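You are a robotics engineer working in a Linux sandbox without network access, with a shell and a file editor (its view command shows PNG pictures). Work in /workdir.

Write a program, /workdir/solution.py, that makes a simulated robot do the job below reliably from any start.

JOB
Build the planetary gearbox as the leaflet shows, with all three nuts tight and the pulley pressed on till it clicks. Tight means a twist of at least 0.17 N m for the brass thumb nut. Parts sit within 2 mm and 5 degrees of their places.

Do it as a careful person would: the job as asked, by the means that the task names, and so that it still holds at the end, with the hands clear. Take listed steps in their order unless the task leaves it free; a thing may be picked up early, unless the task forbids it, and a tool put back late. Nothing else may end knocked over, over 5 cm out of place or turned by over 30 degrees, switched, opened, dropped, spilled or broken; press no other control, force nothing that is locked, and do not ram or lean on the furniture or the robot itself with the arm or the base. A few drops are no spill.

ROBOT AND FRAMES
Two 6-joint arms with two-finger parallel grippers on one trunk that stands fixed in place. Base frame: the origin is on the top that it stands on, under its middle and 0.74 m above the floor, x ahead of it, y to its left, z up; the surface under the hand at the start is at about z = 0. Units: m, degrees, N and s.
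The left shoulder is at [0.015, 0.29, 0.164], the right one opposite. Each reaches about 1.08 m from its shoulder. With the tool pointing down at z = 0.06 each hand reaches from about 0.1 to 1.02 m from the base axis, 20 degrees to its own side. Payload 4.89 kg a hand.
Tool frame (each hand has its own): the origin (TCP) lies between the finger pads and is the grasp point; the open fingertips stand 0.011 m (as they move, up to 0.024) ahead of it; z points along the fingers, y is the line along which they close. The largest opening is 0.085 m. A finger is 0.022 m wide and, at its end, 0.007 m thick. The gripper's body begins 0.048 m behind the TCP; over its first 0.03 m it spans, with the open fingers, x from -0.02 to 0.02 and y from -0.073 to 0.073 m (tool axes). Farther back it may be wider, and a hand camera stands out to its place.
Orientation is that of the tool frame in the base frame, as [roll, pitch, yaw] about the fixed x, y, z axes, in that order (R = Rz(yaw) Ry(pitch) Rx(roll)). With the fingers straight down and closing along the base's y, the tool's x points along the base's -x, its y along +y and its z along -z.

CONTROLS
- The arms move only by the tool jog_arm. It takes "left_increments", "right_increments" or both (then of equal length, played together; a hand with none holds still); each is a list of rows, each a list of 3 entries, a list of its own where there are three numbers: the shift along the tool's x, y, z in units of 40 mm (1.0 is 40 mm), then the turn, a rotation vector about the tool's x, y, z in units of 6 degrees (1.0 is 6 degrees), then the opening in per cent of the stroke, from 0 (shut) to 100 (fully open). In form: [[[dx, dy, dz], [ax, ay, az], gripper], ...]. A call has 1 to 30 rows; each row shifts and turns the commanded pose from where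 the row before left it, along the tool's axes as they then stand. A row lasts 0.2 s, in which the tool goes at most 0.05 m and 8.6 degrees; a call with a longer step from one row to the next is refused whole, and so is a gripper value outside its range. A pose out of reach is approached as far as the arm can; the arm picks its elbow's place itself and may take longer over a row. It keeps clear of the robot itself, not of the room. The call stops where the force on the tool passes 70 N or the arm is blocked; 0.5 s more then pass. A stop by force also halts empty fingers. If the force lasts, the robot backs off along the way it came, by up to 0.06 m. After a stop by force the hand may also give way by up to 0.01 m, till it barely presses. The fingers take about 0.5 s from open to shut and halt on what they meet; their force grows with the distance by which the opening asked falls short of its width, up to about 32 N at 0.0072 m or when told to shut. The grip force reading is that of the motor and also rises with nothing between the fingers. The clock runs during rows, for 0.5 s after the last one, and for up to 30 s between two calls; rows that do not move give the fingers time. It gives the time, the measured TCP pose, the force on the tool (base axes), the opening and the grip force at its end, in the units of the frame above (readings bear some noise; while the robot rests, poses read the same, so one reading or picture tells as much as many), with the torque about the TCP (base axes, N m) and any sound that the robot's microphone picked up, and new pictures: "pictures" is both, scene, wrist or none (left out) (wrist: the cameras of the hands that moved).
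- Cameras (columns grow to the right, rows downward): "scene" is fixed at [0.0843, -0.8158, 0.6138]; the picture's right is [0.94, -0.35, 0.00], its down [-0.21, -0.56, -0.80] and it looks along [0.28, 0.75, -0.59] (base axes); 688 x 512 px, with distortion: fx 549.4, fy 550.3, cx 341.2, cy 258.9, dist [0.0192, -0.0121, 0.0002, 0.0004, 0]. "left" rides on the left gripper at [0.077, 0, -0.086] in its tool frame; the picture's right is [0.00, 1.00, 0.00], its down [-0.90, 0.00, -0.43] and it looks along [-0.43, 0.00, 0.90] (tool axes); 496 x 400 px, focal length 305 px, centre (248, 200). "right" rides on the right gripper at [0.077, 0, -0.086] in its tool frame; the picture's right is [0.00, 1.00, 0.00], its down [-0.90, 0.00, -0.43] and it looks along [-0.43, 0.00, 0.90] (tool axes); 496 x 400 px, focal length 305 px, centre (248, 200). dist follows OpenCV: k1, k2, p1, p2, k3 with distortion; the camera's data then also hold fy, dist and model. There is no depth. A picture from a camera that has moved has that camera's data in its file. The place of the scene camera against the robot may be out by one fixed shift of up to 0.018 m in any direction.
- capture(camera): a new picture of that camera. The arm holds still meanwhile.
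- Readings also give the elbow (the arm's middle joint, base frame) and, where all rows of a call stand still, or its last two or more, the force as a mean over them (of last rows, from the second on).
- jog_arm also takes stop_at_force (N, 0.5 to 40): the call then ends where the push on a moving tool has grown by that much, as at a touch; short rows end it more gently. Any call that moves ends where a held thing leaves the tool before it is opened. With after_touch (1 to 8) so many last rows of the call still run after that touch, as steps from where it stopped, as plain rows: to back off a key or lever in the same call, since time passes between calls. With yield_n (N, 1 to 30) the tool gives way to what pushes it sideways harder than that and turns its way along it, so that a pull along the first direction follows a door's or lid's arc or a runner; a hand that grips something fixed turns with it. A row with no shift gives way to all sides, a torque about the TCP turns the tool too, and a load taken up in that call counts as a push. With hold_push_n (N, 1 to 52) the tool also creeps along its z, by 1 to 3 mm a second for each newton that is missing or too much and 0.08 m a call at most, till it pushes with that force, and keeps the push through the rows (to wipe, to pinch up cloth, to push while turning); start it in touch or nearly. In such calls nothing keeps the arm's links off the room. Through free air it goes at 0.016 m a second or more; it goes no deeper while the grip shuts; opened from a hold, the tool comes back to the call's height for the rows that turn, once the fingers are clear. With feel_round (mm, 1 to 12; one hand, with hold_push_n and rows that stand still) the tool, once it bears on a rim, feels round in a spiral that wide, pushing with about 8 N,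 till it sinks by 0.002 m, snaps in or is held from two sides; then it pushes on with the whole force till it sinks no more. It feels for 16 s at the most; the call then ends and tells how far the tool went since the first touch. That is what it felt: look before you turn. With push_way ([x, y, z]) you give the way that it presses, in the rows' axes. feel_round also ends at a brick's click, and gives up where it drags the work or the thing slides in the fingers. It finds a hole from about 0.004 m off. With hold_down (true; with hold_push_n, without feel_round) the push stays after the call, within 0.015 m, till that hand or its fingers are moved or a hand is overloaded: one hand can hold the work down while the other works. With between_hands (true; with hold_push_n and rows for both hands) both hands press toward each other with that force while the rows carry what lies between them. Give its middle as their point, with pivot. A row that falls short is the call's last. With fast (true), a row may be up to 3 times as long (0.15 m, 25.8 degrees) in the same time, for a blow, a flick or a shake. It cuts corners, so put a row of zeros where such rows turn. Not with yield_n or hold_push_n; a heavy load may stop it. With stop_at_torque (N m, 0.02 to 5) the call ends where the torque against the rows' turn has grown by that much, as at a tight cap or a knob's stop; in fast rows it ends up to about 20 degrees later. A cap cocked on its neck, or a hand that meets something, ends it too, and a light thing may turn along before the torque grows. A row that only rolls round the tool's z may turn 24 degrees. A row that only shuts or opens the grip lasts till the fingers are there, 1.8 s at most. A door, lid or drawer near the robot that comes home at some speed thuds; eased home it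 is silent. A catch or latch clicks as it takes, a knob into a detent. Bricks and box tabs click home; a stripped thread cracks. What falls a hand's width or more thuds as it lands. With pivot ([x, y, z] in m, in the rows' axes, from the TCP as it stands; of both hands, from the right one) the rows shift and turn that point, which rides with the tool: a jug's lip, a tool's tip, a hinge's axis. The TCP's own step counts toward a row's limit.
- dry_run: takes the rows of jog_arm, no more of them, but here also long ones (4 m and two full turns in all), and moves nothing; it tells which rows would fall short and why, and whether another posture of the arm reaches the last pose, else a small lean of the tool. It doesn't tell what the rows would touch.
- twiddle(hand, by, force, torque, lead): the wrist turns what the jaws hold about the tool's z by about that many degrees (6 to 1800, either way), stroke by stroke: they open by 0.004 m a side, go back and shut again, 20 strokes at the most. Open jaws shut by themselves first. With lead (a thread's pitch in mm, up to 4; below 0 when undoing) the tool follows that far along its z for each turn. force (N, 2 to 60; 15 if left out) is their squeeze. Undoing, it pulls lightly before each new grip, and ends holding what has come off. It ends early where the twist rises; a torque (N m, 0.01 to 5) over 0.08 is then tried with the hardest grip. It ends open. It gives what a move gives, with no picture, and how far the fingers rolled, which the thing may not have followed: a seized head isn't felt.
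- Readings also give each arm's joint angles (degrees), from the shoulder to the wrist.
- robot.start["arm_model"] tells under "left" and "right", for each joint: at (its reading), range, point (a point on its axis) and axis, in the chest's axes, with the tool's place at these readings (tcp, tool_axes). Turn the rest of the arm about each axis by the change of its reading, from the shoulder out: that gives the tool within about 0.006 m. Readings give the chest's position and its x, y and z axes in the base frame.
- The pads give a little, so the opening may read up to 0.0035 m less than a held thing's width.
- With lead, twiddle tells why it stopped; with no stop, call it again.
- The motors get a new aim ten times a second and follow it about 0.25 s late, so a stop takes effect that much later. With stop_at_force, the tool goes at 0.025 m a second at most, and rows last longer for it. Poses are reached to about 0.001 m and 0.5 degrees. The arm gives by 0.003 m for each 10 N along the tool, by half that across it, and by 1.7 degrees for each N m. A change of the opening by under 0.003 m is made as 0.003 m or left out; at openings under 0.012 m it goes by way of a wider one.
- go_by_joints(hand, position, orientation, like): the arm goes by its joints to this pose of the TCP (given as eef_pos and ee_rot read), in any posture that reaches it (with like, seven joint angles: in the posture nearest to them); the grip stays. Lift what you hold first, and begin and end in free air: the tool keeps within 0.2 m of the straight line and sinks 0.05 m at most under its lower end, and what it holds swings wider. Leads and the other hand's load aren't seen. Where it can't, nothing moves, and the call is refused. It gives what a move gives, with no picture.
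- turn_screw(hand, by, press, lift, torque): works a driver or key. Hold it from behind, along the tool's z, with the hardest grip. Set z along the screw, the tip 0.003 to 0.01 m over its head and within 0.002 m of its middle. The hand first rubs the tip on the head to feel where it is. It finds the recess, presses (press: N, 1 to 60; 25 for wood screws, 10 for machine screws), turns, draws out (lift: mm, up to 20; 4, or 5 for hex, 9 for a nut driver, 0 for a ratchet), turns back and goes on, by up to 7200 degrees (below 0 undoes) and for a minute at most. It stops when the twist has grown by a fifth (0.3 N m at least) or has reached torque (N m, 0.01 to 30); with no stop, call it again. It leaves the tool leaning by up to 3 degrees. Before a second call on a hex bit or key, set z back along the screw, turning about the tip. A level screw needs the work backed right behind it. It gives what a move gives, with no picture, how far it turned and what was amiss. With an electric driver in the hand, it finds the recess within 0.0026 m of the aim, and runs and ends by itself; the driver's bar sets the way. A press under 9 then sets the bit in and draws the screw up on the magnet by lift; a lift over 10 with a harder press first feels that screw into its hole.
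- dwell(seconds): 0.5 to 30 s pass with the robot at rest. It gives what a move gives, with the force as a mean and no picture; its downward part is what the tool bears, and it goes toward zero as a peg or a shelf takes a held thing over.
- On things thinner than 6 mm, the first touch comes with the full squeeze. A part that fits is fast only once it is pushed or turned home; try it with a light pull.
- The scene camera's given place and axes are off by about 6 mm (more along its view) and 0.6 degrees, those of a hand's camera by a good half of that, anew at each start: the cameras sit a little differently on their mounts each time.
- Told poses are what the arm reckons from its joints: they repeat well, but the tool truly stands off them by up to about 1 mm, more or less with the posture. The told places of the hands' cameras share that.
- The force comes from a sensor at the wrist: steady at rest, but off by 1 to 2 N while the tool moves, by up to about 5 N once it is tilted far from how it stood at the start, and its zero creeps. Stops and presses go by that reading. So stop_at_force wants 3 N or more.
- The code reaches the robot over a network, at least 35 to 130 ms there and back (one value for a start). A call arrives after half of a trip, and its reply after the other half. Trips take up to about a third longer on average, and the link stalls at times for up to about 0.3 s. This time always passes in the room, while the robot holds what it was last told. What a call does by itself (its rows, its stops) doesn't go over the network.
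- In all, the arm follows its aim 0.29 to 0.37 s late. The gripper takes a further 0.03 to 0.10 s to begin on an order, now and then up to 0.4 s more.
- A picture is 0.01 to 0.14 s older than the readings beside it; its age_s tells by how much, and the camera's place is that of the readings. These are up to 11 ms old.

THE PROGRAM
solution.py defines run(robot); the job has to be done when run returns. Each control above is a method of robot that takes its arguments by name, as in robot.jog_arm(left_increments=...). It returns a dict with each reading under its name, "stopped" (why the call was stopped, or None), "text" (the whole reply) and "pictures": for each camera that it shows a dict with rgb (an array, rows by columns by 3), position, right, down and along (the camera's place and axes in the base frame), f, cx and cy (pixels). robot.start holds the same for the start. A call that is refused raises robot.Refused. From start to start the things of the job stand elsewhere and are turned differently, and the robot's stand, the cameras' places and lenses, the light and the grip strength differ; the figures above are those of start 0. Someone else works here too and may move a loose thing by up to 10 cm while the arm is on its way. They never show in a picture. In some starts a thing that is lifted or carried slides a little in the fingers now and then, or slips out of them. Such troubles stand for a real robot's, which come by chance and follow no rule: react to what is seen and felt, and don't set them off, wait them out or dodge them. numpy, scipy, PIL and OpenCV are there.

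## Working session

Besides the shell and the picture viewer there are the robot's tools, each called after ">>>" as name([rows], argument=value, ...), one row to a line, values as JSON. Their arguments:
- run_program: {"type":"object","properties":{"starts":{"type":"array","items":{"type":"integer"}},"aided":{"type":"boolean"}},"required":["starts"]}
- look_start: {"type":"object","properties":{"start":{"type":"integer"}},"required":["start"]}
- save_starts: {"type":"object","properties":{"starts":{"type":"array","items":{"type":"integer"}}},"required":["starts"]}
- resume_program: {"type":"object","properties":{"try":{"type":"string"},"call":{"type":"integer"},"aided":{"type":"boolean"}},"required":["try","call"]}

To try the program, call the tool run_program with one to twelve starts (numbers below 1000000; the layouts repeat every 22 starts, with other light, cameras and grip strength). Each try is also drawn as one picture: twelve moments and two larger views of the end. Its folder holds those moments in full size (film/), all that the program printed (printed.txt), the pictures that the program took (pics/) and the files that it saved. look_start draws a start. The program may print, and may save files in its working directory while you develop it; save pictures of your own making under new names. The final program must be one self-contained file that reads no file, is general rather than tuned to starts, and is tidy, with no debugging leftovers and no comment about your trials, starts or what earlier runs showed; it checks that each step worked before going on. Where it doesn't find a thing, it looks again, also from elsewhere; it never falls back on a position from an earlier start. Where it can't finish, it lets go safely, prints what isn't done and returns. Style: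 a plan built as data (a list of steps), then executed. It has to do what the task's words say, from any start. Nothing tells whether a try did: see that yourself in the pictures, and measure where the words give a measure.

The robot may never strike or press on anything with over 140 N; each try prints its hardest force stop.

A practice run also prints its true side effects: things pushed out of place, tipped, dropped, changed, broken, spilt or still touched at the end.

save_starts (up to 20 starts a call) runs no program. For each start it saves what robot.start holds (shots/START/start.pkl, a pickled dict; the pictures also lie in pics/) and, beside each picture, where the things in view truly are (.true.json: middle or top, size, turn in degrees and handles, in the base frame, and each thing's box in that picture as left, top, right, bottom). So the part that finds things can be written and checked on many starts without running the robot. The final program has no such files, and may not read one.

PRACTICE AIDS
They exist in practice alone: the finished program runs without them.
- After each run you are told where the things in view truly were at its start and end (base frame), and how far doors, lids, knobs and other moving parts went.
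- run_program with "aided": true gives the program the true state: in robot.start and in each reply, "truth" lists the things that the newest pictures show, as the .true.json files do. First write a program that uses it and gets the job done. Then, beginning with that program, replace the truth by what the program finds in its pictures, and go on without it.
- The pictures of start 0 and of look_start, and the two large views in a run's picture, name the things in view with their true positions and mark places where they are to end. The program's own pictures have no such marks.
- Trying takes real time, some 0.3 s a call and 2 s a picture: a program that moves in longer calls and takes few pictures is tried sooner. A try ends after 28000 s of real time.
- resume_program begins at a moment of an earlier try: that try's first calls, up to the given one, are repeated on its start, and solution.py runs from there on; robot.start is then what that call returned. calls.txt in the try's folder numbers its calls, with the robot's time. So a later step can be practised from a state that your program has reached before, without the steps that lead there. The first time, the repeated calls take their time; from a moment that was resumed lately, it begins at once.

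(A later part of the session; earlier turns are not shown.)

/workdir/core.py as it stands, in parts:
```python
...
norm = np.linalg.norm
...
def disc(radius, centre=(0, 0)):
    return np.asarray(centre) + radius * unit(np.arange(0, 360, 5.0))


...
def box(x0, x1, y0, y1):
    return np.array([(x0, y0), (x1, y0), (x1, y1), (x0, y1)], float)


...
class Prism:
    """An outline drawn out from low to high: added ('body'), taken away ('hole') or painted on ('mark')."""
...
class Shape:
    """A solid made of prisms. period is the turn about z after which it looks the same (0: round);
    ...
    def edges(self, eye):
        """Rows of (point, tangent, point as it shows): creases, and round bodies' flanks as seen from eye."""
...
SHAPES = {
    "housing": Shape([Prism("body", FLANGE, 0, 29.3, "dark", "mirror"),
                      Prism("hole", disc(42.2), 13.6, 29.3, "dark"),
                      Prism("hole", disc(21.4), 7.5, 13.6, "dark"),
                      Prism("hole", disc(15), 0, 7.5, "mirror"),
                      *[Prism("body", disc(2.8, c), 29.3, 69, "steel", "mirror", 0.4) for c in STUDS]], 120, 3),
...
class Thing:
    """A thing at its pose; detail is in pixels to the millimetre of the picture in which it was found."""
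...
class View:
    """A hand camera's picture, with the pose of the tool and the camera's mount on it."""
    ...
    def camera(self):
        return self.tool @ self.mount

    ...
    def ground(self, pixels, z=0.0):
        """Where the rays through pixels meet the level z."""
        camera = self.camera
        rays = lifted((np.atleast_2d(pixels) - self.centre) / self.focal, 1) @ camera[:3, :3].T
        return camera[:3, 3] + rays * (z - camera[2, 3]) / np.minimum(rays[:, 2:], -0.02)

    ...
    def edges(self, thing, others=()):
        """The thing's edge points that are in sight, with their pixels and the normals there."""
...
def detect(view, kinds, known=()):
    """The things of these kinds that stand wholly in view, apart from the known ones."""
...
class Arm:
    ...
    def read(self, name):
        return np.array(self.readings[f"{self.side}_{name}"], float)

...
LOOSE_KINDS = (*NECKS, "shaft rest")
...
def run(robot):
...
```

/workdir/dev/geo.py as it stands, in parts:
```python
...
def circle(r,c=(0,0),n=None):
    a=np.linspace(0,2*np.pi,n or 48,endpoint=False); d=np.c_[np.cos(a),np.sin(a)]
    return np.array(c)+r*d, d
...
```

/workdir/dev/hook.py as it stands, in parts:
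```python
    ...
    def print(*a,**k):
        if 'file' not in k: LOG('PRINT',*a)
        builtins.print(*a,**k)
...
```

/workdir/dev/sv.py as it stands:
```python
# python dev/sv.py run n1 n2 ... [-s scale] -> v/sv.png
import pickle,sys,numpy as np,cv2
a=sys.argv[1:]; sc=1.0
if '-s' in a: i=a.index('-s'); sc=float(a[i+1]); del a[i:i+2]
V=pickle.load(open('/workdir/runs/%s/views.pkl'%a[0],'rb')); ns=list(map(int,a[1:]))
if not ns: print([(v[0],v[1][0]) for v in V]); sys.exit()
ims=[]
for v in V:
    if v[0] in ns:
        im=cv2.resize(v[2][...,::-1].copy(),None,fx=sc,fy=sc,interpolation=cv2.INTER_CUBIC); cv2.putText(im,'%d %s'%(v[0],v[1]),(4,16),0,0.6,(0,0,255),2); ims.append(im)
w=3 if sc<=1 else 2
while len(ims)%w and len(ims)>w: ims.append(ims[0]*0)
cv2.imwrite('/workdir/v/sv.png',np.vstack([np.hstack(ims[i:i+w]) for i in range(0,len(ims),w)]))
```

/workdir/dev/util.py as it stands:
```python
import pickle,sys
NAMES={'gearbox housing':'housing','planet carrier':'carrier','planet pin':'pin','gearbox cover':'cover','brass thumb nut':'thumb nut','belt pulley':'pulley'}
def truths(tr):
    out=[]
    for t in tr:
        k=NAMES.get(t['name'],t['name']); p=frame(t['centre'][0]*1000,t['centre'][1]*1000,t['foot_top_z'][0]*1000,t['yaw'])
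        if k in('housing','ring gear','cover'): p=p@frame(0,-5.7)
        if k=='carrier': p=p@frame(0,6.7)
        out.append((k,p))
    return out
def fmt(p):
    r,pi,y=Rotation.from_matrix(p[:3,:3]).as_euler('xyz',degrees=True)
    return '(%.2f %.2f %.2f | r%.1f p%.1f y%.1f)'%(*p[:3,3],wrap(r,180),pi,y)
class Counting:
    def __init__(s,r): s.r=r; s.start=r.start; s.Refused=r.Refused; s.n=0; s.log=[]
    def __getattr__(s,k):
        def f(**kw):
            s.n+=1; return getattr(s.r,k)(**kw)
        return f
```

```bash
cd /workdir && python dev/sv.py 013_start2 8 9 10 11 12 13 14 && cp v/sv.png v/a.png && python dev/sv.py 013_start17 43 44 -s 1.3 && cp v/sv.png v/b.png; sed -n 205,211p runs/013_start1/calls.txt; grep -v found runs/013_start5/log.txt | cut -c1-230 | sed -n '3,200p' | grep -v "gearbox by"
```

```text
205 428.0 s jog_arm
206 429.1 s dry_run
207 433.2 s jog_arm
208 434.1 s dry_run
209 436.6 s jog_arm
210 466.7 s dry_run
211 468.2 s jog_arm
[19 72s] ===== 0 housing
[19 72s] ===== 1 large bearing
[22 93s] hold left (189.60 -58.23 29.31 | r0.0 p0.0 y120.1) 42 14 direct part (189.60 -58.23 0.00 | r0.0 p0.0 y0.1)
[27 101s] grip 42.1 err (0.03 0.01 -0.29 | r0.0 p0.0 y-0.2) None
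[28 105s] held (-0.03 -0.01 29.60 | r0.0 p0.0 y120.2) near (-0.49 0.49 30.07 | r-0.8 p0.8 y120.2) far (-0.81 0.50 30.37 | r-1.2 p1.1 y120.2) [0.76 0.76]
[34 115s] lowered (-0.61 0.50 -3.33 | r0.0 p-0.1 y-0.1) [ 0.6  0.4 -1.3] ["stopped in row 10 (left hand): the force on the tool changed by as much as was asked; the commanded pose now lies on the row's line, as far along as t"]
[35 123s] felt (-0.63 0.50 1.07 | r-0.4 p0.8 y-1.0) ['the left tool went since the first touch: [0.0, -0.0004, -0.0036]', 'stopped in row 3 (left hand): it sank and bears again, or is held from two sides; the commanded pose is now
[36 124s] lowered (-0.69 0.58 1.17 | r-0.2 p0.7 y-1.0) [-0.4  1.8  5. ] []
[39 130s] placed (-0.02 -0.32 -0.48 | r-0.3 p-0.2 y0.0) 0.9 ([0.333, -0.001, 0.014], [0.008, 0.02], -177.0, 0)
[39 130s] ===== 2 carrier
[44 136s] hold left (217.14 359.02 56.79 | r0.0 p-25.0 y-178.6) 10 14 relay part (213.83 358.95 0.00 | r0.0 p0.0 y91.4)
[49 146s] grip 10.1 err (-0.18 0.26 -1.19 | r-0.3 p0.0 y0.3) None
[52 154s] set down carrier (250.00 100.00 0.00 | r0.0 p0.0 y31.4) err (0.70 -0.58 0.33 | r-0.1 p-0.2 y-0.2)
[57 159s] hold left (249.85 100.18 55.20 | r0.0 p0.0 y136.5) 10 14 direct part (249.85 100.18 0.00 | r0.0 p0.0 y31.5)
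[64 169s] grip 10.1 err (-0.09 -0.02 0.10 | r0.2 p-0.2 y0.3) None
[65 173s] held (0.28 0.21 55.10 | r0.2 p0.1 y104.7) near (0.15 0.32 55.69 | r0.1 p-0.2 y104.9) far (-0.82 0.65 56.62 | r-0.1 p1.3 y104.6) [0.66 0.64]
[68 181s] lowered (-0.14 0.39 0.59 | r0.0 p-0.1 y-0.1) [0.2 0.  0. ] ["stopped in row 18 (left hand): the force on the tool changed by as much as was asked; the commanded pose now lies on the row's line, as far along as t"]
[71 185s] carrier (0.29 0.27 1.00 | r0.0 p0.0 y-119.8)
[71 185s] placed (-0.07 0.03 0.62 | r-0.2 p0.1 y-0.0) 0.82 ([0.329, 0.005, 0.022], [0.001, 0.043], -144.0, 0)
[71 185s] ===== 3 pin
[74 190s] hold left (384.80 236.23 38.68 | r0.0 p0.0 y-179.9) 8 14 direct part (384.80 236.23 0.00 | r0.0 p0.0 y0.1)
[78 197s] grip 8.200000000000001 err (-0.20 -0.04 0.18 | r-0.4 p0.2 y0.2) None
[79 202s] held (0.07 -0.23 38.50 | r-0.4 p0.2 y179.8) near (-0.73 0.27 38.62 | r-0.3 p0.8 y179.8) far (-3.01 0.18 42.34 | r1.1 p-0.3 y179.8) [0.52 0.56]
[79 202s] carrier (0.29 0.39 1.00 | r0.0 p0.0 y-120.1)
[85 211s] lowered (-0.35 0.40 1.21 | r-0.1 p-0.1 y-0.3) [1.9 1.  4.3] []
[88 216s] carrier (0.21 0.36 1.00 | r0.0 p0.0 y-119.2)
[88 216s] placed (-0.21 -0.16 -0.17 | r-0.1 p-0.1 y0.0) 0.65 ([0.36, 0.003, 0.039], [0.024, 0.054], 14.0, 0)
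[88 216s] ===== 4 pin
[91 221s] hold left (437.76 309.34 38.68 | r0.0 p0.0 y180.0) 8 14 direct part (437.76 309.34 0.00 | r0.0 p0.0 y-0.0)
[98 233s] grip 8.200000000000001 err (-0.04 -0.34 -0.12 | r-0.1 p-0.1 y-0.1) None
[99 238s] held (0.11 0.28 38.80 | r-0.1 p-0.1 y-179.9) near (-0.65 0.42 38.69 | r-0.2 p-0.3 y-179.9) far (-2.19 0.14 41.36 | r-0.9 p-1.1 y-179.9) [0.7 0.7]
[99 238s] carrier (0.19 0.21 1.00 | r0.0 p0.0 y-119.1)
[102 245s] lowered (-0.24 0.12 0.79 | r0.2 p-0.2 y-0.1) [0.2 0.3 0.7] ["stopped in row 11 (left hand): the force on the tool changed by as much as was asked; the commanded pose now lies on the row's line, as far along as t"]
[105 250s] carrier (-0.05 0.22 1.00 | r0.0 p0.0 y-118.5)
[105 250s] placed (-0.09 -0.05 0.45 | r-0.2 p0.3 y-0.0) 0.54 ([0.317, 0.021, 0.039], [0.024, 0.054], 129.0, 0)
[105 250s] ===== 5 pin
[108 253s] hold left (420.13 -35.36 38.68 | r0.0 p0.0 y135.0) 8 14 direct part (420.13 -35.36 0.00 | r0.0 p0.0 y0.0)
[112 260s] grip 8.200000000000001 err (0.28 0.09 -0.72 | r0.1 p-0.1 y0.1) None
[113 264s] held (-0.21 -0.02 39.40 | r0.1 p0.0 y134.9) near (-0.87 0.28 39.26 | r0.3 p-0.3 y134.9) far (-3.44 0.06 43.69 | r0.5 p0.7 y134.9) [0.61 0.65]
[113 264s] carrier (-0.01 -0.02 1.00 | r0.0 p0.0 y-118.4)
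[116 270s] lowered (-0.29 0.09 0.97 | r-0.1 p-0.2 y-0.1) [-0.4 -0.5  4.4] []
[119 275s] carrier (-0.05 0.03 1.00 | r0.0 p0.0 y-118.2)
[119 275s] placed (-0.10 -0.09 -0.26 | r-0.2 p0.3 y-0.0) 0.77 ([0.323, -0.025, 0.039], [0.024, 0.054], -3.0, 0)
[119 275s] ===== 6 ring gear
[122 279s] hold left (162.74 163.53 27.36 | r0.0 p0.0 y133.4) 23.2 14 direct part (125.74 128.57 0.00 | r0.0 p0.0 y73.4)
[126 286s] grip 23.0 err (0.11 -1.04 0.16 | r-0.1 p0.1 y0.4) None
[127 291s] held (-0.49 -49.90 27.11 | r-0.0 p-0.1 y59.6) near (-0.25 -50.58 27.01 | r-0.4 p-0.6 y59.8) far (-0.25 -50.57 26.99 | r-0.4 p-0.6 y59.8) [0.72 0.72]
[127 291s] carrier (0.05 -0.05 1.00 | r0.0 p0.0 y-118.3)
[133 304s] lowered (0.46 0.33 -0.11 | r0.3 p-0.2 y-0.4) [ 0.7 -0.3 -2.7] ["stopped in row 29 (left hand): the force on the tool changed by as much as was asked; the commanded pose now lies on the row's line, as far along as t"]
[136 309s] carrier (-0.13 0.01 1.00 | r0.0 p0.0 y-118.7)
[136 309s] placed (-0.08 -0.07 -0.30 | r-0.2 p0.3 y-0.0) 0.76 ([0.337, -0.005, 0.037], [0.03, 0.044], -144.0, 0)
[136 309s] ===== 7 planet gear
[139 313s] hold left (381.28 191.33 39.09 | r0.0 p0.0 y157.4) 18 14 direct part (381.28 191.33 0.00 | r0.0 p0.0 y7.4)
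[146 322s] grip 17.9 err (-0.03 -0.02 0.89 | r0.5 p0.0 y0.3) None
[147 327s] held (0.03 0.36 38.20 | r0.4 p0.3 y149.7) near (-0.32 0.62 38.42 | r0.1 p0.3 y149.2) far (-1.19 0.44 40.01 | r-0.2 p-0.0 y149.5) [0.71 0.71]
[147 327s] carrier (-0.16 -0.08 1.00 | r0.0 p0.0 y-118.6)
[153 338s] lowered (0.21 -0.26 -0.18 | r0.1 p0.0 y-0.1) [ 0.4 -0.1  0. ] ["stopped in row 21 (left hand): the force on the tool changed by as much as was asked; the commanded pose now lies on the row's line, as far along as t"]
[156 343s] carrier (-0.26 0.32 1.00 | r0.0 p0.0 y-118.7)
[156 343s] placed (0.30 0.07 0.03 | r-0.6 p0.0 y-0.3) 0.65 ([0.36, 0.003, 0.041], [0.03, 0.052], -140.0, 0)
[156 343s] ===== 8 planet gear
[159 348s] hold left (378.83 339.45 39.09 | r0.0 p0.0 y-166.2) 18 14 direct part (378.83 339.45 0.00 | r0.0 p0.0 y13.8)
[166 387s] grip 17.9 err (0.04 0.37 -0.51 | r-0.2 p0.3 y-0.3) None
[167 392s] held (-0.24 -0.51 39.60 | r-0.2 p0.3 y-179.7) near (-0.56 0.33 39.94 | r-0.4 p0.5 y-179.9) far (-2.14 0.16 42.91 | r-0.6 p-0.2 y-179.5) [0.69 0.7 ]
[167 392s] carrier (-0.17 0.23 1.00 | r0.0 p0.0 y-118.3)
[173 404s] lowered (-0.53 0.73 0.54 | r0.0 p-0.0 y0.0) [ 0.2 -0.2  0.2] ["stopped in row 21 (left hand): the force on the tool changed by as much as was asked; the commanded pose now lies on the row's line, as far along as t"]
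[176 409s] carrier (-0.14 0.37 1.00 | r0.0 p0.0 y-118.1)
[176 409s] placed (-0.02 0.16 0.65 | r0.2 p-0.4 y1.0) 0.7 ([0.317, 0.021, 0.041], [0.03, 0.052], 74.0, 0)
[176 409s] ===== 9 planet gear
[179 414s] hold left (144.26 232.19 27.23 | r0.0 p-25.0 y155.1) 32 14 relay part (143.28 232.64 0.00 | r0.0 p0.0 y20.1)
[186 426s] grip 32.800000000000004 err (0.40 0.08 -0.10 | r-0.0 p0.1 y0.3) None
[189 432s] set down planet gear (190.00 160.00 0.00 | r0.0 p0.0 y20.1) err (0.36 -0.36 0.17 | r0.1 p0.1 y0.1)
[194 437s] hold left (189.69 159.84 39.09 | r0.0 p0.0 y139.7) 18 14 direct part (189.69 159.84 0.00 | r0.0 p0.0 y19.7)
[201 447s] grip 17.5 err (0.51 -0.48 0.19 | r0.3 p0.2 y0.1) None
[202 448s] PRINT planet gear: the planet gear slipped out of the fingers; trying again
[204 451s] PRINT planet gear: the planet gear is not where it was; trying again
[207 454s] hold left (190.83 152.00 39.09 | r0.0 p0.0 y139.7) 18 14 direct part (190.83 152.00 0.00 | r0.0 p0.0 y4.7)
[214 463s] grip 17.5 err (-0.41 0.09 0.19 | r0.0 p-0.3 y0.1) None
[215 467s] held (0.61 -0.09 38.90 | r0.2 p-0.2 y134.9) near (0.61 0.39 39.37 | r-0.3 p0.2 y134.7) far (-0.52 0.28 41.42 | r-0.3 p-0.4 y135.1) [0.67 0.67]
[215 467s] carrier (-0.10 0.29 1.00 | r0.0 p0.0 y-118.2)
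[221 479s] lowered (-0.07 0.02 -0.03 | r-0.1 p-0.0 y-0.1) [ 0.1 -0.1  0.4] ["stopped in row 21 (left hand): the force on the tool changed by as much as was asked; the commanded pose now lies on the row's line, as far along as t"]
[224 484s] carrier (0.32 0.42 1.00 | r0.0 p0.0 y-118.4)
[224 484s] placed (-0.14 -0.18 -0.01 | r-0.2 p-0.2 y-0.0) 0.68 ([0.323, -0.026, 0.041], [0.03, 0.052], -21.0, 0)
[224 484s] ===== 10 sun gear
[224 484s] sun phases [ 135. -149.  166.]
[226 487s] PRINT sun gear: the left arm fell short; trying again
[226 487s] sun phases [ 135. -149.  166.]
[253 508s] hold left (55.51 -184.34 51.70 | r0.0 p0.0 y100.2) 12 14 direct part (55.51 -184.34 0.00 | r0.0 p0.0 y10.2)
[255 517s] PRINT sun gear: the left arm fell short; trying again
[255 517s] sun phases [ 135. -149.  166.]
[257 518s] PRINT sun gear: the left arm fell short; trying again
[257 518s] sun phases [ 135. -149.  166.]
[259 520s] PRINT sun gear: the left arm fell short; trying again
[259 520s] sun phases [ 135. -149.  166.]
[261 521s] PRINT sun gear: the left arm fell short; trying again
[261 521s] sun phases [ 135. -149.  166.]
[263 522s] PRINT sun gear: the left arm fell short; trying again
[263 522s] sun phases [ 135. -149.  166.]
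[265 523s] PRINT sun gear: the left arm fell short; trying again
[265 523s] sun phases [ 135. -149.  166.]
[267 524s] PRINT sun gear: the left arm fell short; trying again
[267 524s] sun phases [ 135. -149.  166.]
[269 526s] PRINT sun gear: the left arm fell short; trying again
[269 526s] sun phases [ 135. -149.  166.]
[271 527s] PRINT sun gear: the left arm fell short; trying again
[271 527s] PRINT Stopped: the left arm fell short. Not done: sun gear, cover, thumb nut, thumb nut, thumb nut, small bearing, pulley.
[273 529s] PRINT while withdrawing: the left arm fell short
```

View /workdir/v/a.png

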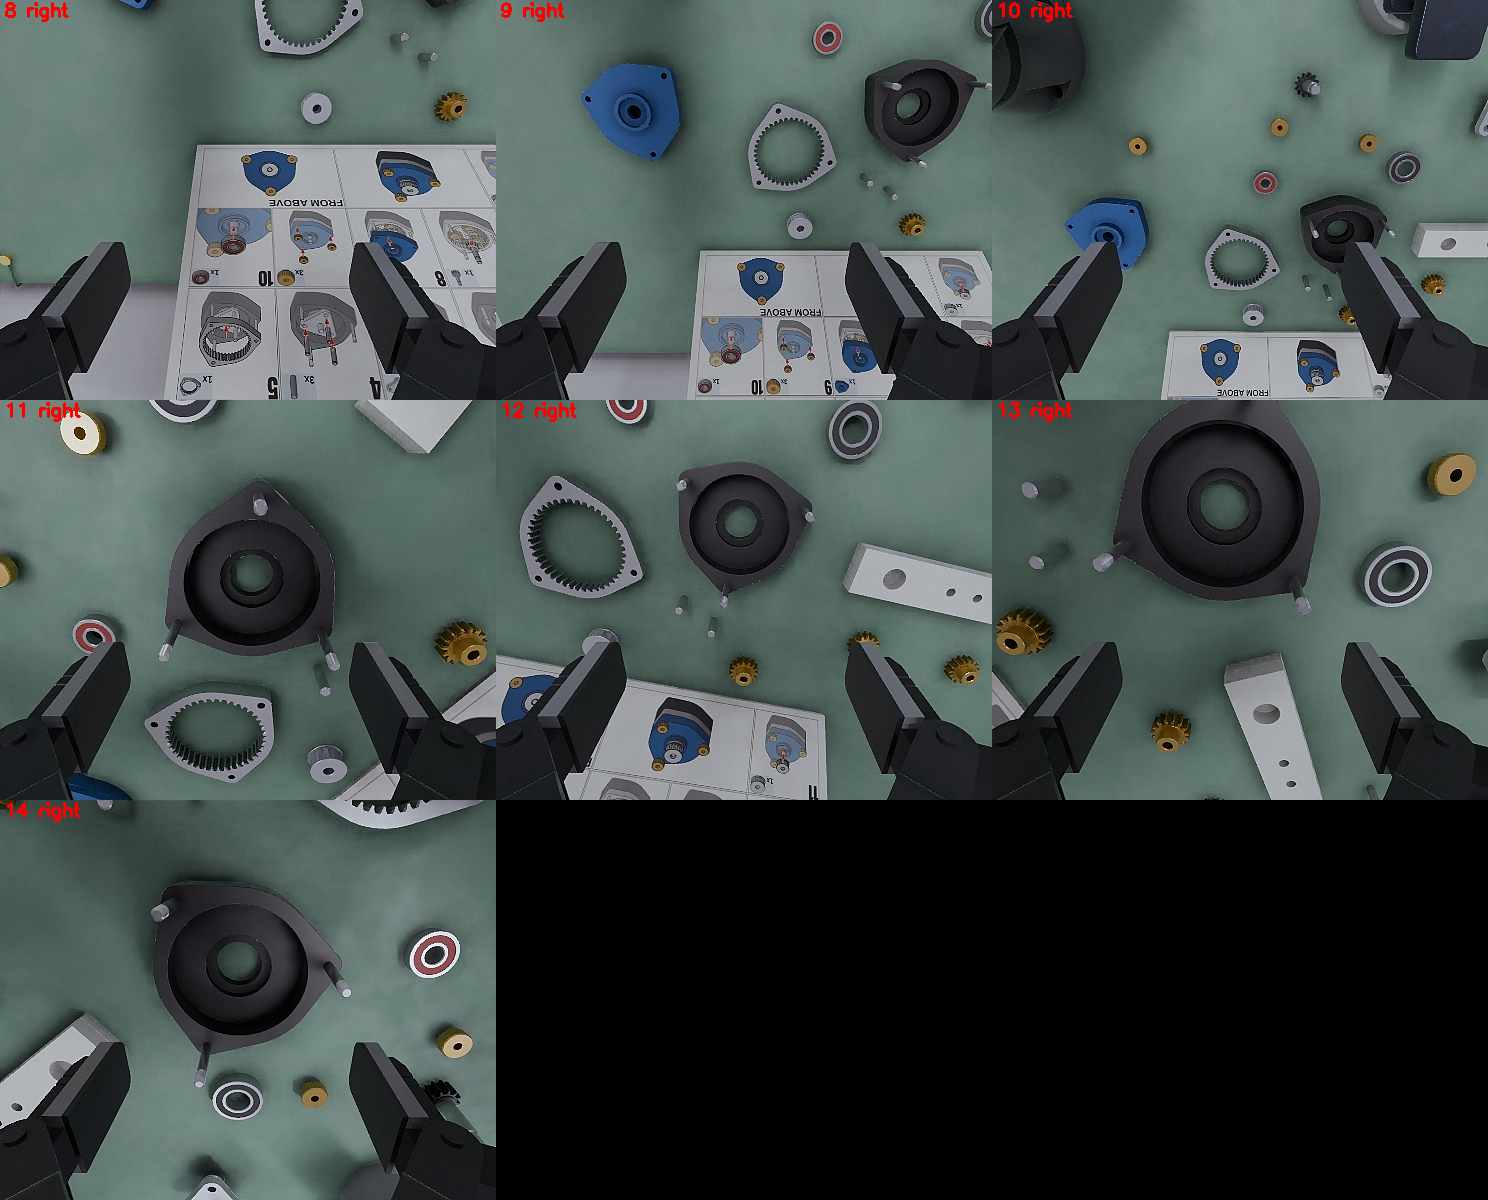

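View /workdir/v/b.png

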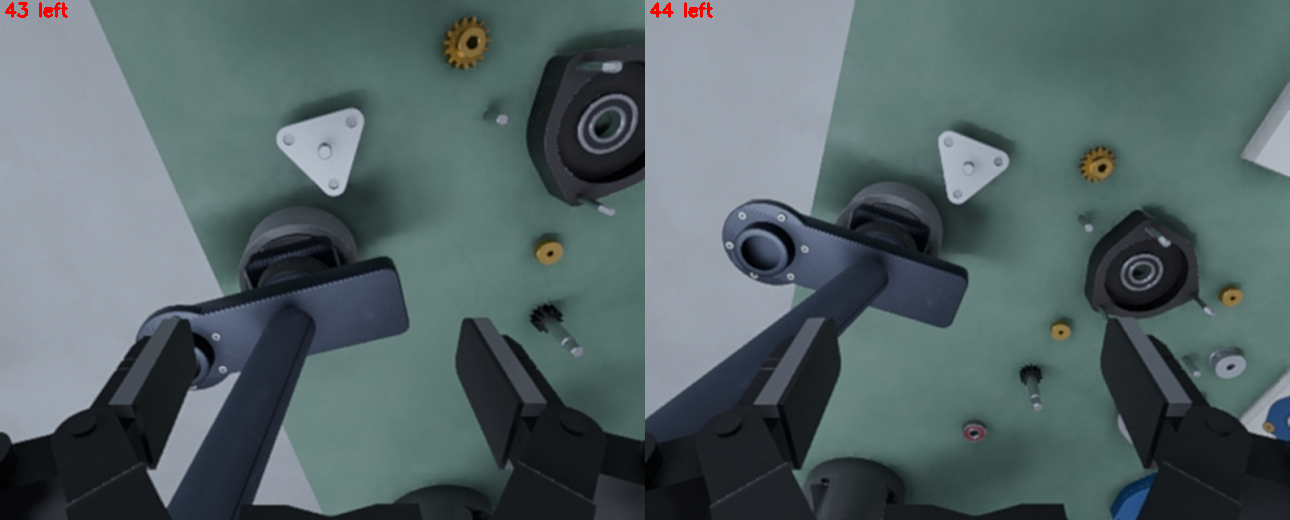

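```bash
cd /workdir && python dev/sv.py 013_start1 104 115 126 135 -s 1.5 && cp v/sv.png v/a.png && python dev/sv.py 013_start1 218 220 222 293 342 414 && cp v/sv.png v/b.png; python dev/sv.py 013_start1; ls runs/013_start1 runs/013_start1/pics | head -40
```

```text
[(4, 'l'), (5, 'l'), (6, 'l'), (8, 'r'), (9, 'r'), (10, 'r'), (11, 'r'), (12, 'r'), (13, 'r'), (14, 'r'), (16, 'l'), (17, 'l'), (18, 'l'), (19, 'l'), (21, 'l'), (27, 'l'), (38, 'l'), (41, 'l'), (57, 'l'), (66, 'l'), (75, 'l'), (77, 'l'), (84, 'l'), (93, 'l'), (95, 'l'), (104, 'l'), (115, 'l'), (117, 'l'), (126, 'l'), (135, 'l'), (138, 'r'), (147, 'r'), (156, 'r'), (158, 'r'), (167, 'r'), (176, 'r'), (179, 'l'), (189, 'l'), (198, 'l'), (205, 'l'), (207, 'l'), (209, 'l'), (220, 'l'), (222, 'l'), (231, 'l'), (237, 'l'), (239, 'l'), (248, 'l'), (254, 'l'), (257, 'r'), (269, 'r'), (275, 'r'), (282, 'r'), (284, 'r'), (295, 'r'), (304, 'r'), (318, 'r'), (320, 'r'), (326, 'r'), (340, 'r'), (342, 'r'), (357, 'r'), (363, 'r'), (374, 'r'), (376, 'r'), (385, 'r'), (394, 'r'), (396, 'r'), (404, 'r'), (414, 'r')]
runs/013_start1:
calls.txt
film
film.png
log.txt
pics
printed.txt
solution.py
state0.pkl
state1.pkl
state10.pkl
state11.pkl
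state12.pkl
state13.pkl
state14.pkl
state15.pkl
state16.pkl
state2.pkl
state3.pkl
state4.pkl
state5.pkl
state6.pkl
state7.pkl
state8.pkl
state9.pkl
views.pkl

runs/013_start1/pics:
000_left.json
000_left.png
000_right.json
000_right.png
000_scene.json
000_scene.png
005_left.json
005_left.png
006_left.json
006_left.png
008_left.json
008_left.png
```

View /workdir/v/a.png

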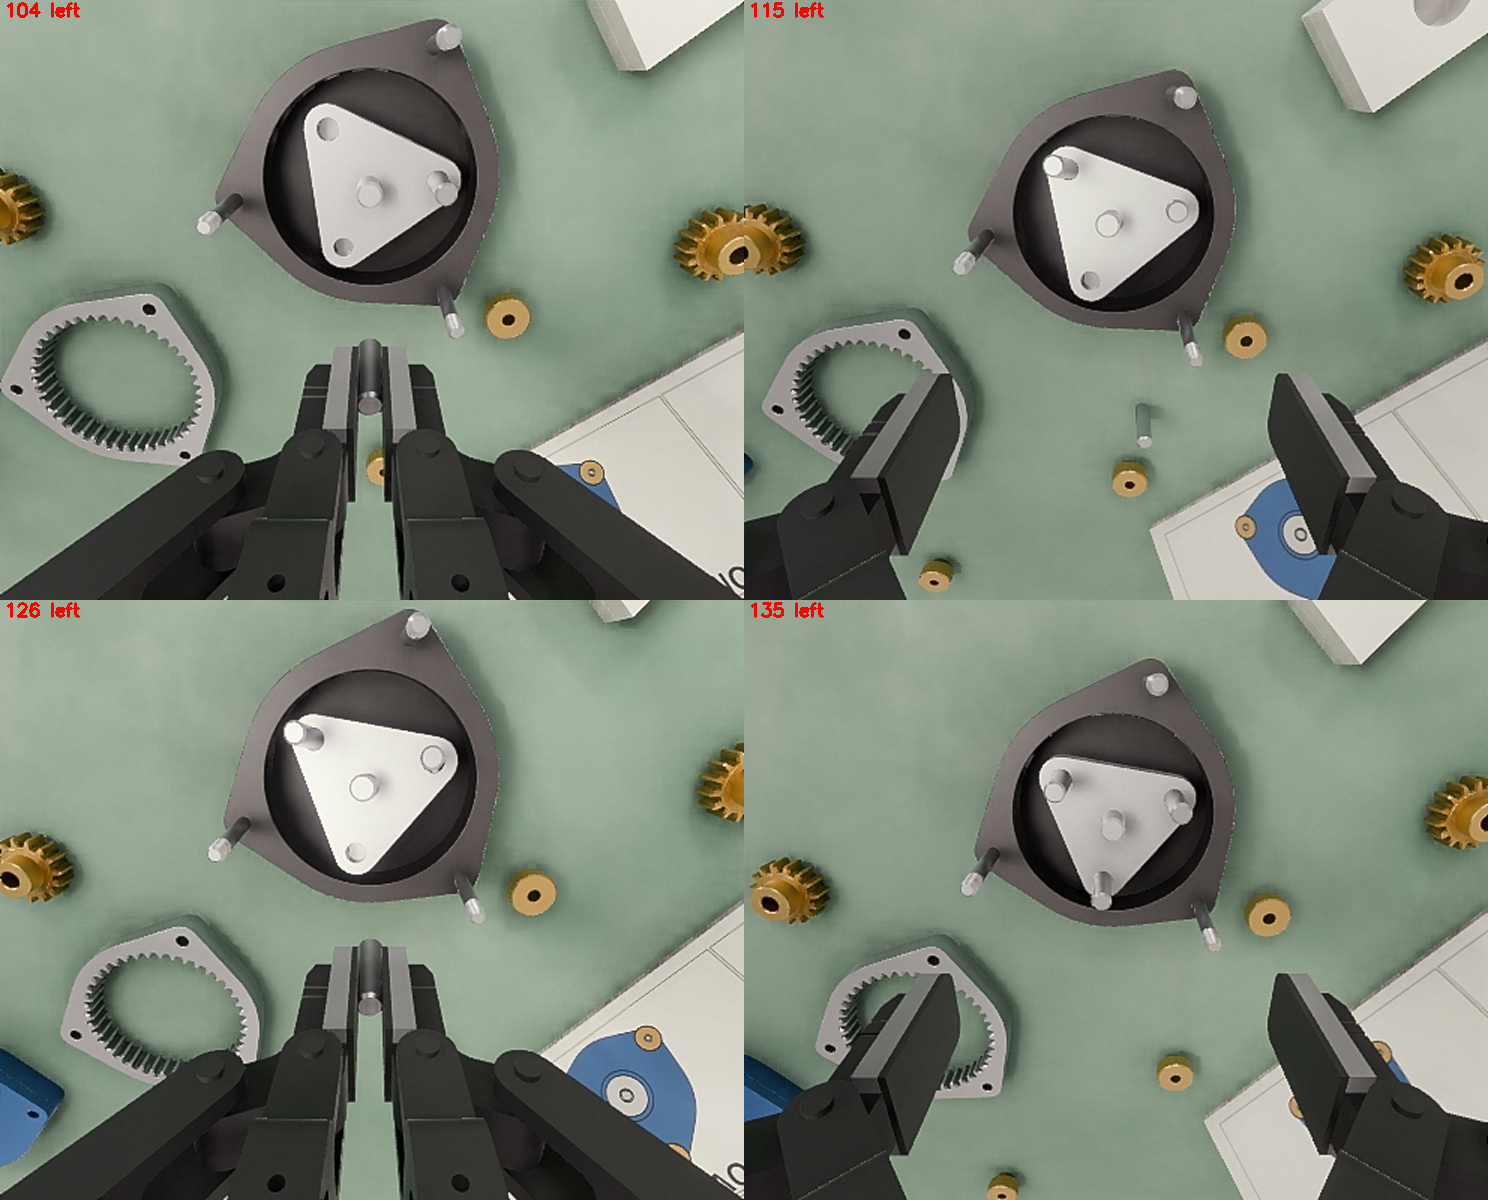

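View /workdir/v/b.png

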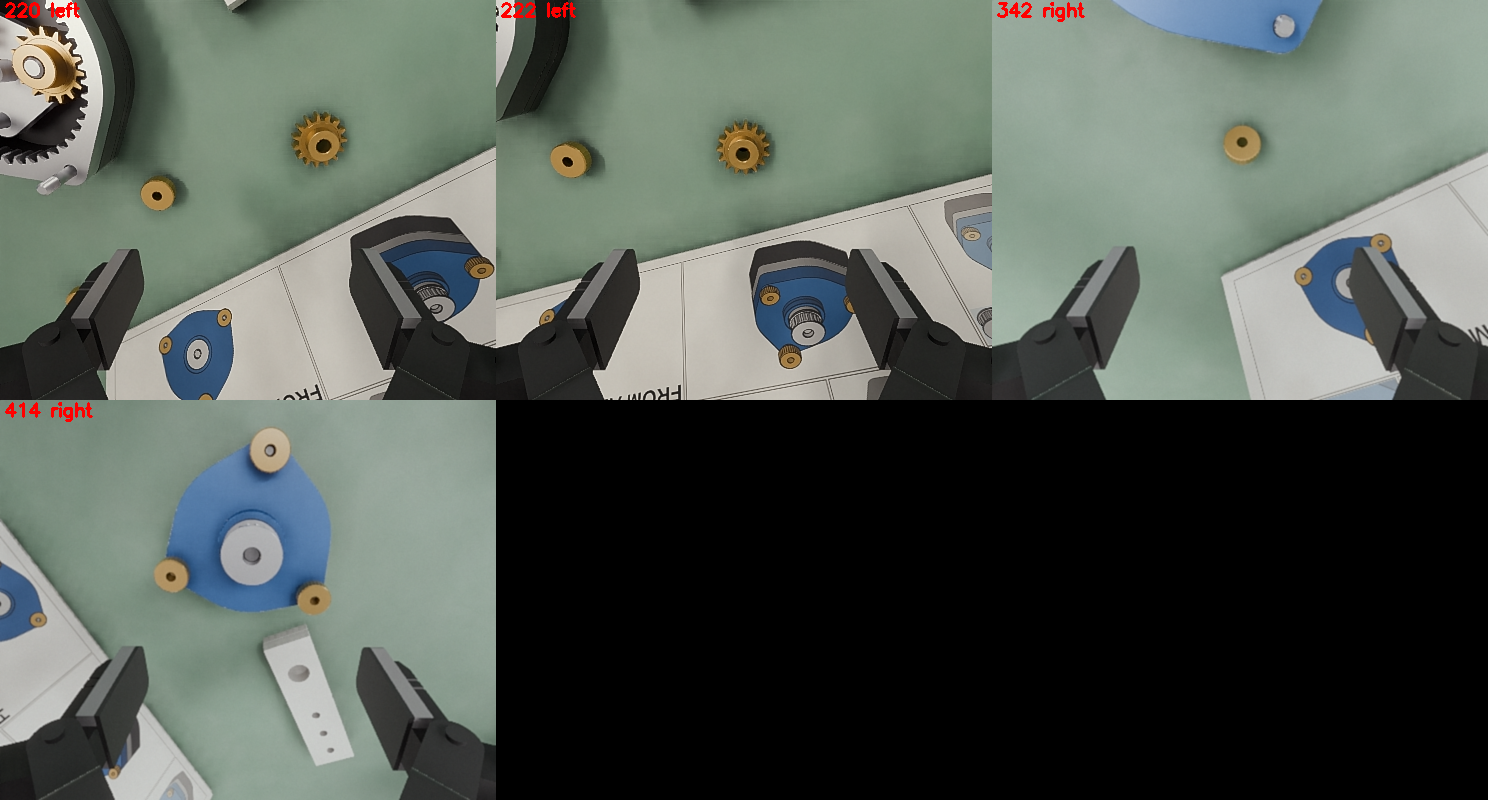

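```bash
cd /workdir && cat dev/g2.py dev/d1.py && cat > dev/p1.py <<'E'
import sys,pickle,time; sys.path[:0]=['/workdir','/workdir/dev']
from core import *
exec(open('/workdir/dev/util.py').read())
def V(r):
    return View(dict(rgb=r[2],f=305.,cx=248.,cy=200.),r[3],r[4],r[5])
def load(run):
    return {r[0]:r for r in pickle.load(open('/workdir/runs/%s/views.pkl'%run,'rb'))}
def state(run,k):
    S=pickle.load(open('/workdir/runs/%s/state%d.pkl'%(run,k),'rb'))
    return {n:[Thing(*t) for t in S[n]] for n in('fixed','loose','built')}
def draw(v,things,z=2,occl=True):
    im=cv2.resize(v.rgb[...,::-1].copy(),None,fx=z,fy=z,interpolation=cv2.INTER_CUBIC)
    for t in things:
        _,px,_=v.edges(t,[o for o in things if o is not t] if occl else ())
        for p in px: cv2.circle(im,tuple(np.round((p+.5)*z-.5).astype(int)),1,(0,0,255),-1)
    return im
E
python - <<'E'
import json,glob
for f in sorted(glob.glob('/workdir/runs/013_start1/pics/*.json'))[:6]+sorted(glob.glob('/workdir/runs/013_start2/pics/*.json'))[:3]: print(f[-30:],{k:v for k,v in json.load(open(f)).items() if k in('f','cx','cy')})
E
```

```text
import sys,pickle; sys.path+=['.','dev']
from core import *
exec(open('dev/util.py').read())
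def V(rgb,tool,mount,gap): return View(dict(rgb=rgb,f=305,cx=248,cy=200),tool,mount,gap)
NOM=frame(77, 0, -86, pitch=-25.5) @ frame(yaw=90)
if __name__=='__main__':
  D=pickle.load(open('runs/010_start17/views.pkl','rb'))
  def hs(H,fl,se,st=69): return Shape([Prism("body", FLANGE, 0, H, "dark"),Prism("hole", disc(42.2), fl, H, "dark"),Prism("hole", disc(21.4), se, fl, "dark"),Prism("hole", disc(15), 0, se, "mirror"),*[Prism("body", disc(2.8, c), H, st, "steel", "mirror", 0.4) for c in STUDS]], 120, 3)
  for H,fl,se in ((29,13.3,7.2),(29.5,13.6,7.6),(30,14,8),(30.5,14.5,8.5)):
    s=hs(H,fl,se); out=[]
    for side in('right','left'):
        vs=[V(d[2],d[3],NOM,d[5]) for d in D if d[0]=='cal' and d[1]==side]
        P=fit(s,frame(254,50.5,0,-91),vs,reaches=(14,12,9,6,4,3,2,1.5,1.5),mount_freedom=(5,5,5,1,1,1))
        r=[]
        for v in vs:
            _,px,n=v.edges(s,P); q,w=v.nearest_edges(px,n,1.5); r.append((np.minimum(norm(q-px,axis=1),1)*w).sum()/w.sum())
        out.append('%s %.3f %.3f'%(fmt(vs[0].mount),np.mean(r),np.mean([edge_score(s,P,v) for v in vs])))
    print(H,*out)
  D,t0=pickle.load(open('runs/012_start113/survey.pkl','rb'))
  for t in D[0][5]:
      if 'leaf' in t['name'] or 'rest' in t['name'] or 'carr' in t['name']: print(t)
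  a=V(*D[2][1:5]); b=V(*D[5][1:5])
  for pa,pb in (((88,69),(486,69)),((28,70),(413,69))):
      for z in (0,50,100,150): print(z,a.ground(pa,z).round(),b.ground(pb,z).round())
import sys,time; sys.path+=['.','dev']
from c1 import *
KINDS=[k for k in SHAPES if k not in('leaflet','stand')]
def overlay(v,things,z=1):
    im=cv2.resize(np.ascontiguousarray(v.rgb[...,::-1]),None,fx=z,fy=z,interpolation=cv2.INTER_CUBIC)
    for t in things:
        for q in v.edges(t)[1]: cv2.circle(im,tuple(np.round((q+.5)*z-.5).astype(int).tolist()),0,(0,0,255),-1)
        q=(v.project(t.middle)*z).astype(int); cv2.putText(im,'%s %d %.2f'%(t.kind[:7],lean_of(t.pose),t.score),(int(q[0])-20,int(q[1])-14),0,.35,(0,255,255),1)
    return im
if __name__=='__main__':
  for s in map(int,sys.argv[1:]):
    D,t0=pickle.load(open(f'runs/012_start{s}/survey.pkl','rb')); T=alltruth(D,t0,s); t1=time.time()
    vs=[V(*d[1:5]) for d in D]; leaf=find_leaflet(vs); known=[leaf,Thing('stand',np.eye(4))]
    lt=([p@frame(0,-96.5) for k,p,t in T if 'leaf' in k]+[np.eye(4)])[0]
    out='%d leaf %s vs %s %.1fs'%(s,np.r_[leaf.pose[:2,3],yaw_of(leaf.pose)].round(),np.r_[lt[:2,3],yaw_of(lt)+90].round(),time.time()-t1)
    ims=[]; hit={}; bad=[]
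    for i,v in enumerate(vs):
        F=detect(v,KINDS,known); ims.append(overlay(v,F+[leaf]))
        for f in F:
            j=min(range(len(T)),key=lambda j:norm(T[j][1][:2,3]-f.middle[:2])); e=norm(T[j][1][:2,3]-f.middle[:2])
            if e<15 and T[j][0]==f.kind and abs(lean_of(f.pose)-T[j][2]['tilt'])<10: hit.setdefault(j,[]).append(f.score)
            elif f.kind in('shaft rest','pulley') and f.kind not in [t[0] for t in T] and f.score>.5: pass
            else: bad.append('v%d %s/%d %.2f (%s %d)'%(i,f.kind,lean_of(f.pose),f.score,T[j][0],e))
    print(out,'%.1fs'%(time.time()-t1),'missed',[k for j,(k,p,t) in enumerate(T) if j not in hit and 'leaf' not in k],'wrong',bad)
    cv2.imwrite('v/a.png',montage(ims,3))
/013_start1/pics/000_left.json {'f': 304.9, 'cx': 248.0, 'cy': 200.0}
013_start1/pics/000_right.json {'f': 304.9, 'cx': 248.0, 'cy': 200.0}
013_start1/pics/000_scene.json {'f': 681.0, 'cx': 341.2, 'cy': 258.9}
/013_start1/pics/005_left.json {'f': 304.9, 'cx': 248.0, 'cy': 200.0}
/013_start1/pics/006_left.json {'f': 304.9, 'cx': 248.0, 'cy': 200.0}
/013_start1/pics/008_left.json {'f': 304.9, 'cx': 248.0, 'cy': 200.0}
/013_start2/pics/000_left.json {'f': 304.9, 'cx': 248.0, 'cy': 200.0}
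013_start2/pics/000_right.json {'f': 304.9, 'cx': 248.0, 'cy': 200.0}
013_start2/pics/000_scene.json {'f': 536.2, 'cx': 341.2, 'cy': 258.9}
```

```bash
cd /workdir && cat > dev/p2.py <<'E'
from p1 import *
import cProfile,pstats
D=load('013_start1'); S=state('013_start1',9)
v=V(D[209]); t=time.time()
cProfile.run("F=detect(v,LOOSE_KINDS,S['fixed']+S['built'])",'/tmp/pr'); print(time.time()-t,[(f.kind,round(f.score,2)) for f in F])
pstats.Stats('/tmp/pr').sort_stats('cumtime').print_stats(8)
D17=load('013_start17'); S17=state('013_start17',2)
ims=[draw(v,F+S['fixed'],1),draw(V(D[376]),[],1),draw(V(D17[43]),S17['fixed'],1)]
cv2.imwrite('/workdir/v/a.png',np.hstack(ims))
a,b=V(D17[43]),V(D17[44])
def tri(pa,pb):
    A=np.zeros((3,3));B=np.zeros(3)
    for v,p in((a,pa),(b,pb)):
        c=v.camera[:3,3]; d=v.ground(p)[0]-c; d/=norm(d); M=np.eye(3)-np.outer(d,d); A+=M;B+=M@c
    return np.linalg.solve(A,B).round()
for n,pa,pb in (('corner a',(392,258),(968-645,265)),('corner b',(409,326),(951-645,328)),('pole foot',(295,318),(872-645,270)),('screw',(213,337),(795-645,221)),('screw2',(223,371),(806-645,250))):
    print(n,tri(np.array(pa)/1.3,np.array(pb)/1.3))
for z in(0,20,40):
  print(z,a.ground(np.array([(240,265),(298,207),(356,255)])/1.3,z).round()[:,:2].tolist(),b.ground(np.array([(838-645,215),(893-645,181),(943-645,225)])/1.3,z).round()[:,:2].tolist())
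print(a.camera[:3,3],b.camera[:3,3])
E
cd dev && python p2.py | grep -v "^$"
```

```text
19.58943796157837 [('planet gear', np.float64(0.64))]
Fri Dec 25 19:13:14 2026    /tmp/pr
         176732 function calls (176724 primitive calls) in 19.587 seconds
   Ordered by: cumulative time
   List reduced from 267 to 8 due to restriction <8>
   ncalls  tottime  percall  cumtime  percall filename:lineno(function)
        1    0.000    0.000   19.587   19.587 {built-in method builtins.exec}
        1    0.000    0.000   19.587   19.587 <string>:1(<module>)
        1    0.009    0.009   19.587   19.587 /workdir/core.py:557(detect)
       13    0.001    0.000   18.996    1.461 /workdir/core.py:295(grown)
       13   18.980    1.460   18.980    1.460 {dilate}
        2    0.001    0.001    0.540    0.270 /workdir/core.py:536(identify)
       22    0.008    0.000    0.279    0.013 /workdir/core.py:496(best_match)
        8    0.000    0.000    0.240    0.030 /workdir/core.py:527(refined)
corner a [72. 25. 89.]
corner b [ 73. -17. 115.]
pole foot [-2. -2. 94.]
screw [-62.  14. 104.]
screw2 [-34.  29. 163.]
0 [[-57.0, 8.0], [11.0, 47.0], [48.0, -11.0]] [[-57.0, -6.0], [-14.0, 48.0], [46.0, 21.0]]
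20 [[-50.0, 16.0], [14.0, 52.0], [48.0, -2.0]] [[-53.0, 3.0], [-13.0, 54.0], [45.0, 29.0]]
40 [[-43.0, 25.0], [16.0, 58.0], [49.0, 7.0]] [[-49.0, 12.0], [-11.0, 60.0], [43.0, 36.0]]
[ 57.45518362 142.14406213 327.64930122] [ 18.90701236 163.53966168 382.48346521]
```

View /workdir/v/a.png

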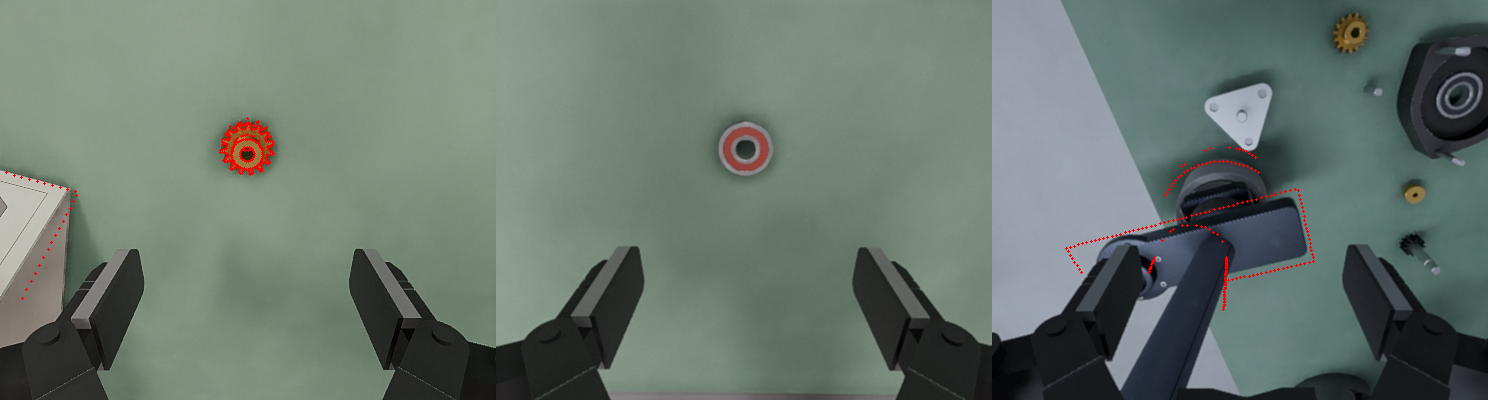

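```bash
cd /workdir/dev && cat > p3.py <<'E'
from p1 import *
SHAPES['stand']=Shape([Prism("body", disc(50), 0, 22),Prism("body", disc(40), 22, 85),Prism("body", box(-125, 76, -28, 28), 85, 103),Prism("body", disc(15), 103, 400)], 360, 2)
st=[Thing('stand',np.eye(4))]
D17=load('013_start17'); D5=load('013_start5'); D1=load('013_start1')
ims=[draw(V(r),st,1) for r in (D17[43],D17[44],D17[21],D5[251],D1[239],D1[396])]
cv2.imwrite('/workdir/v/a.png',np.vstack([np.hstack(ims[:3]),np.hstack(ims[3:])]))
E
python p3.py
```

```text
(no output)
```

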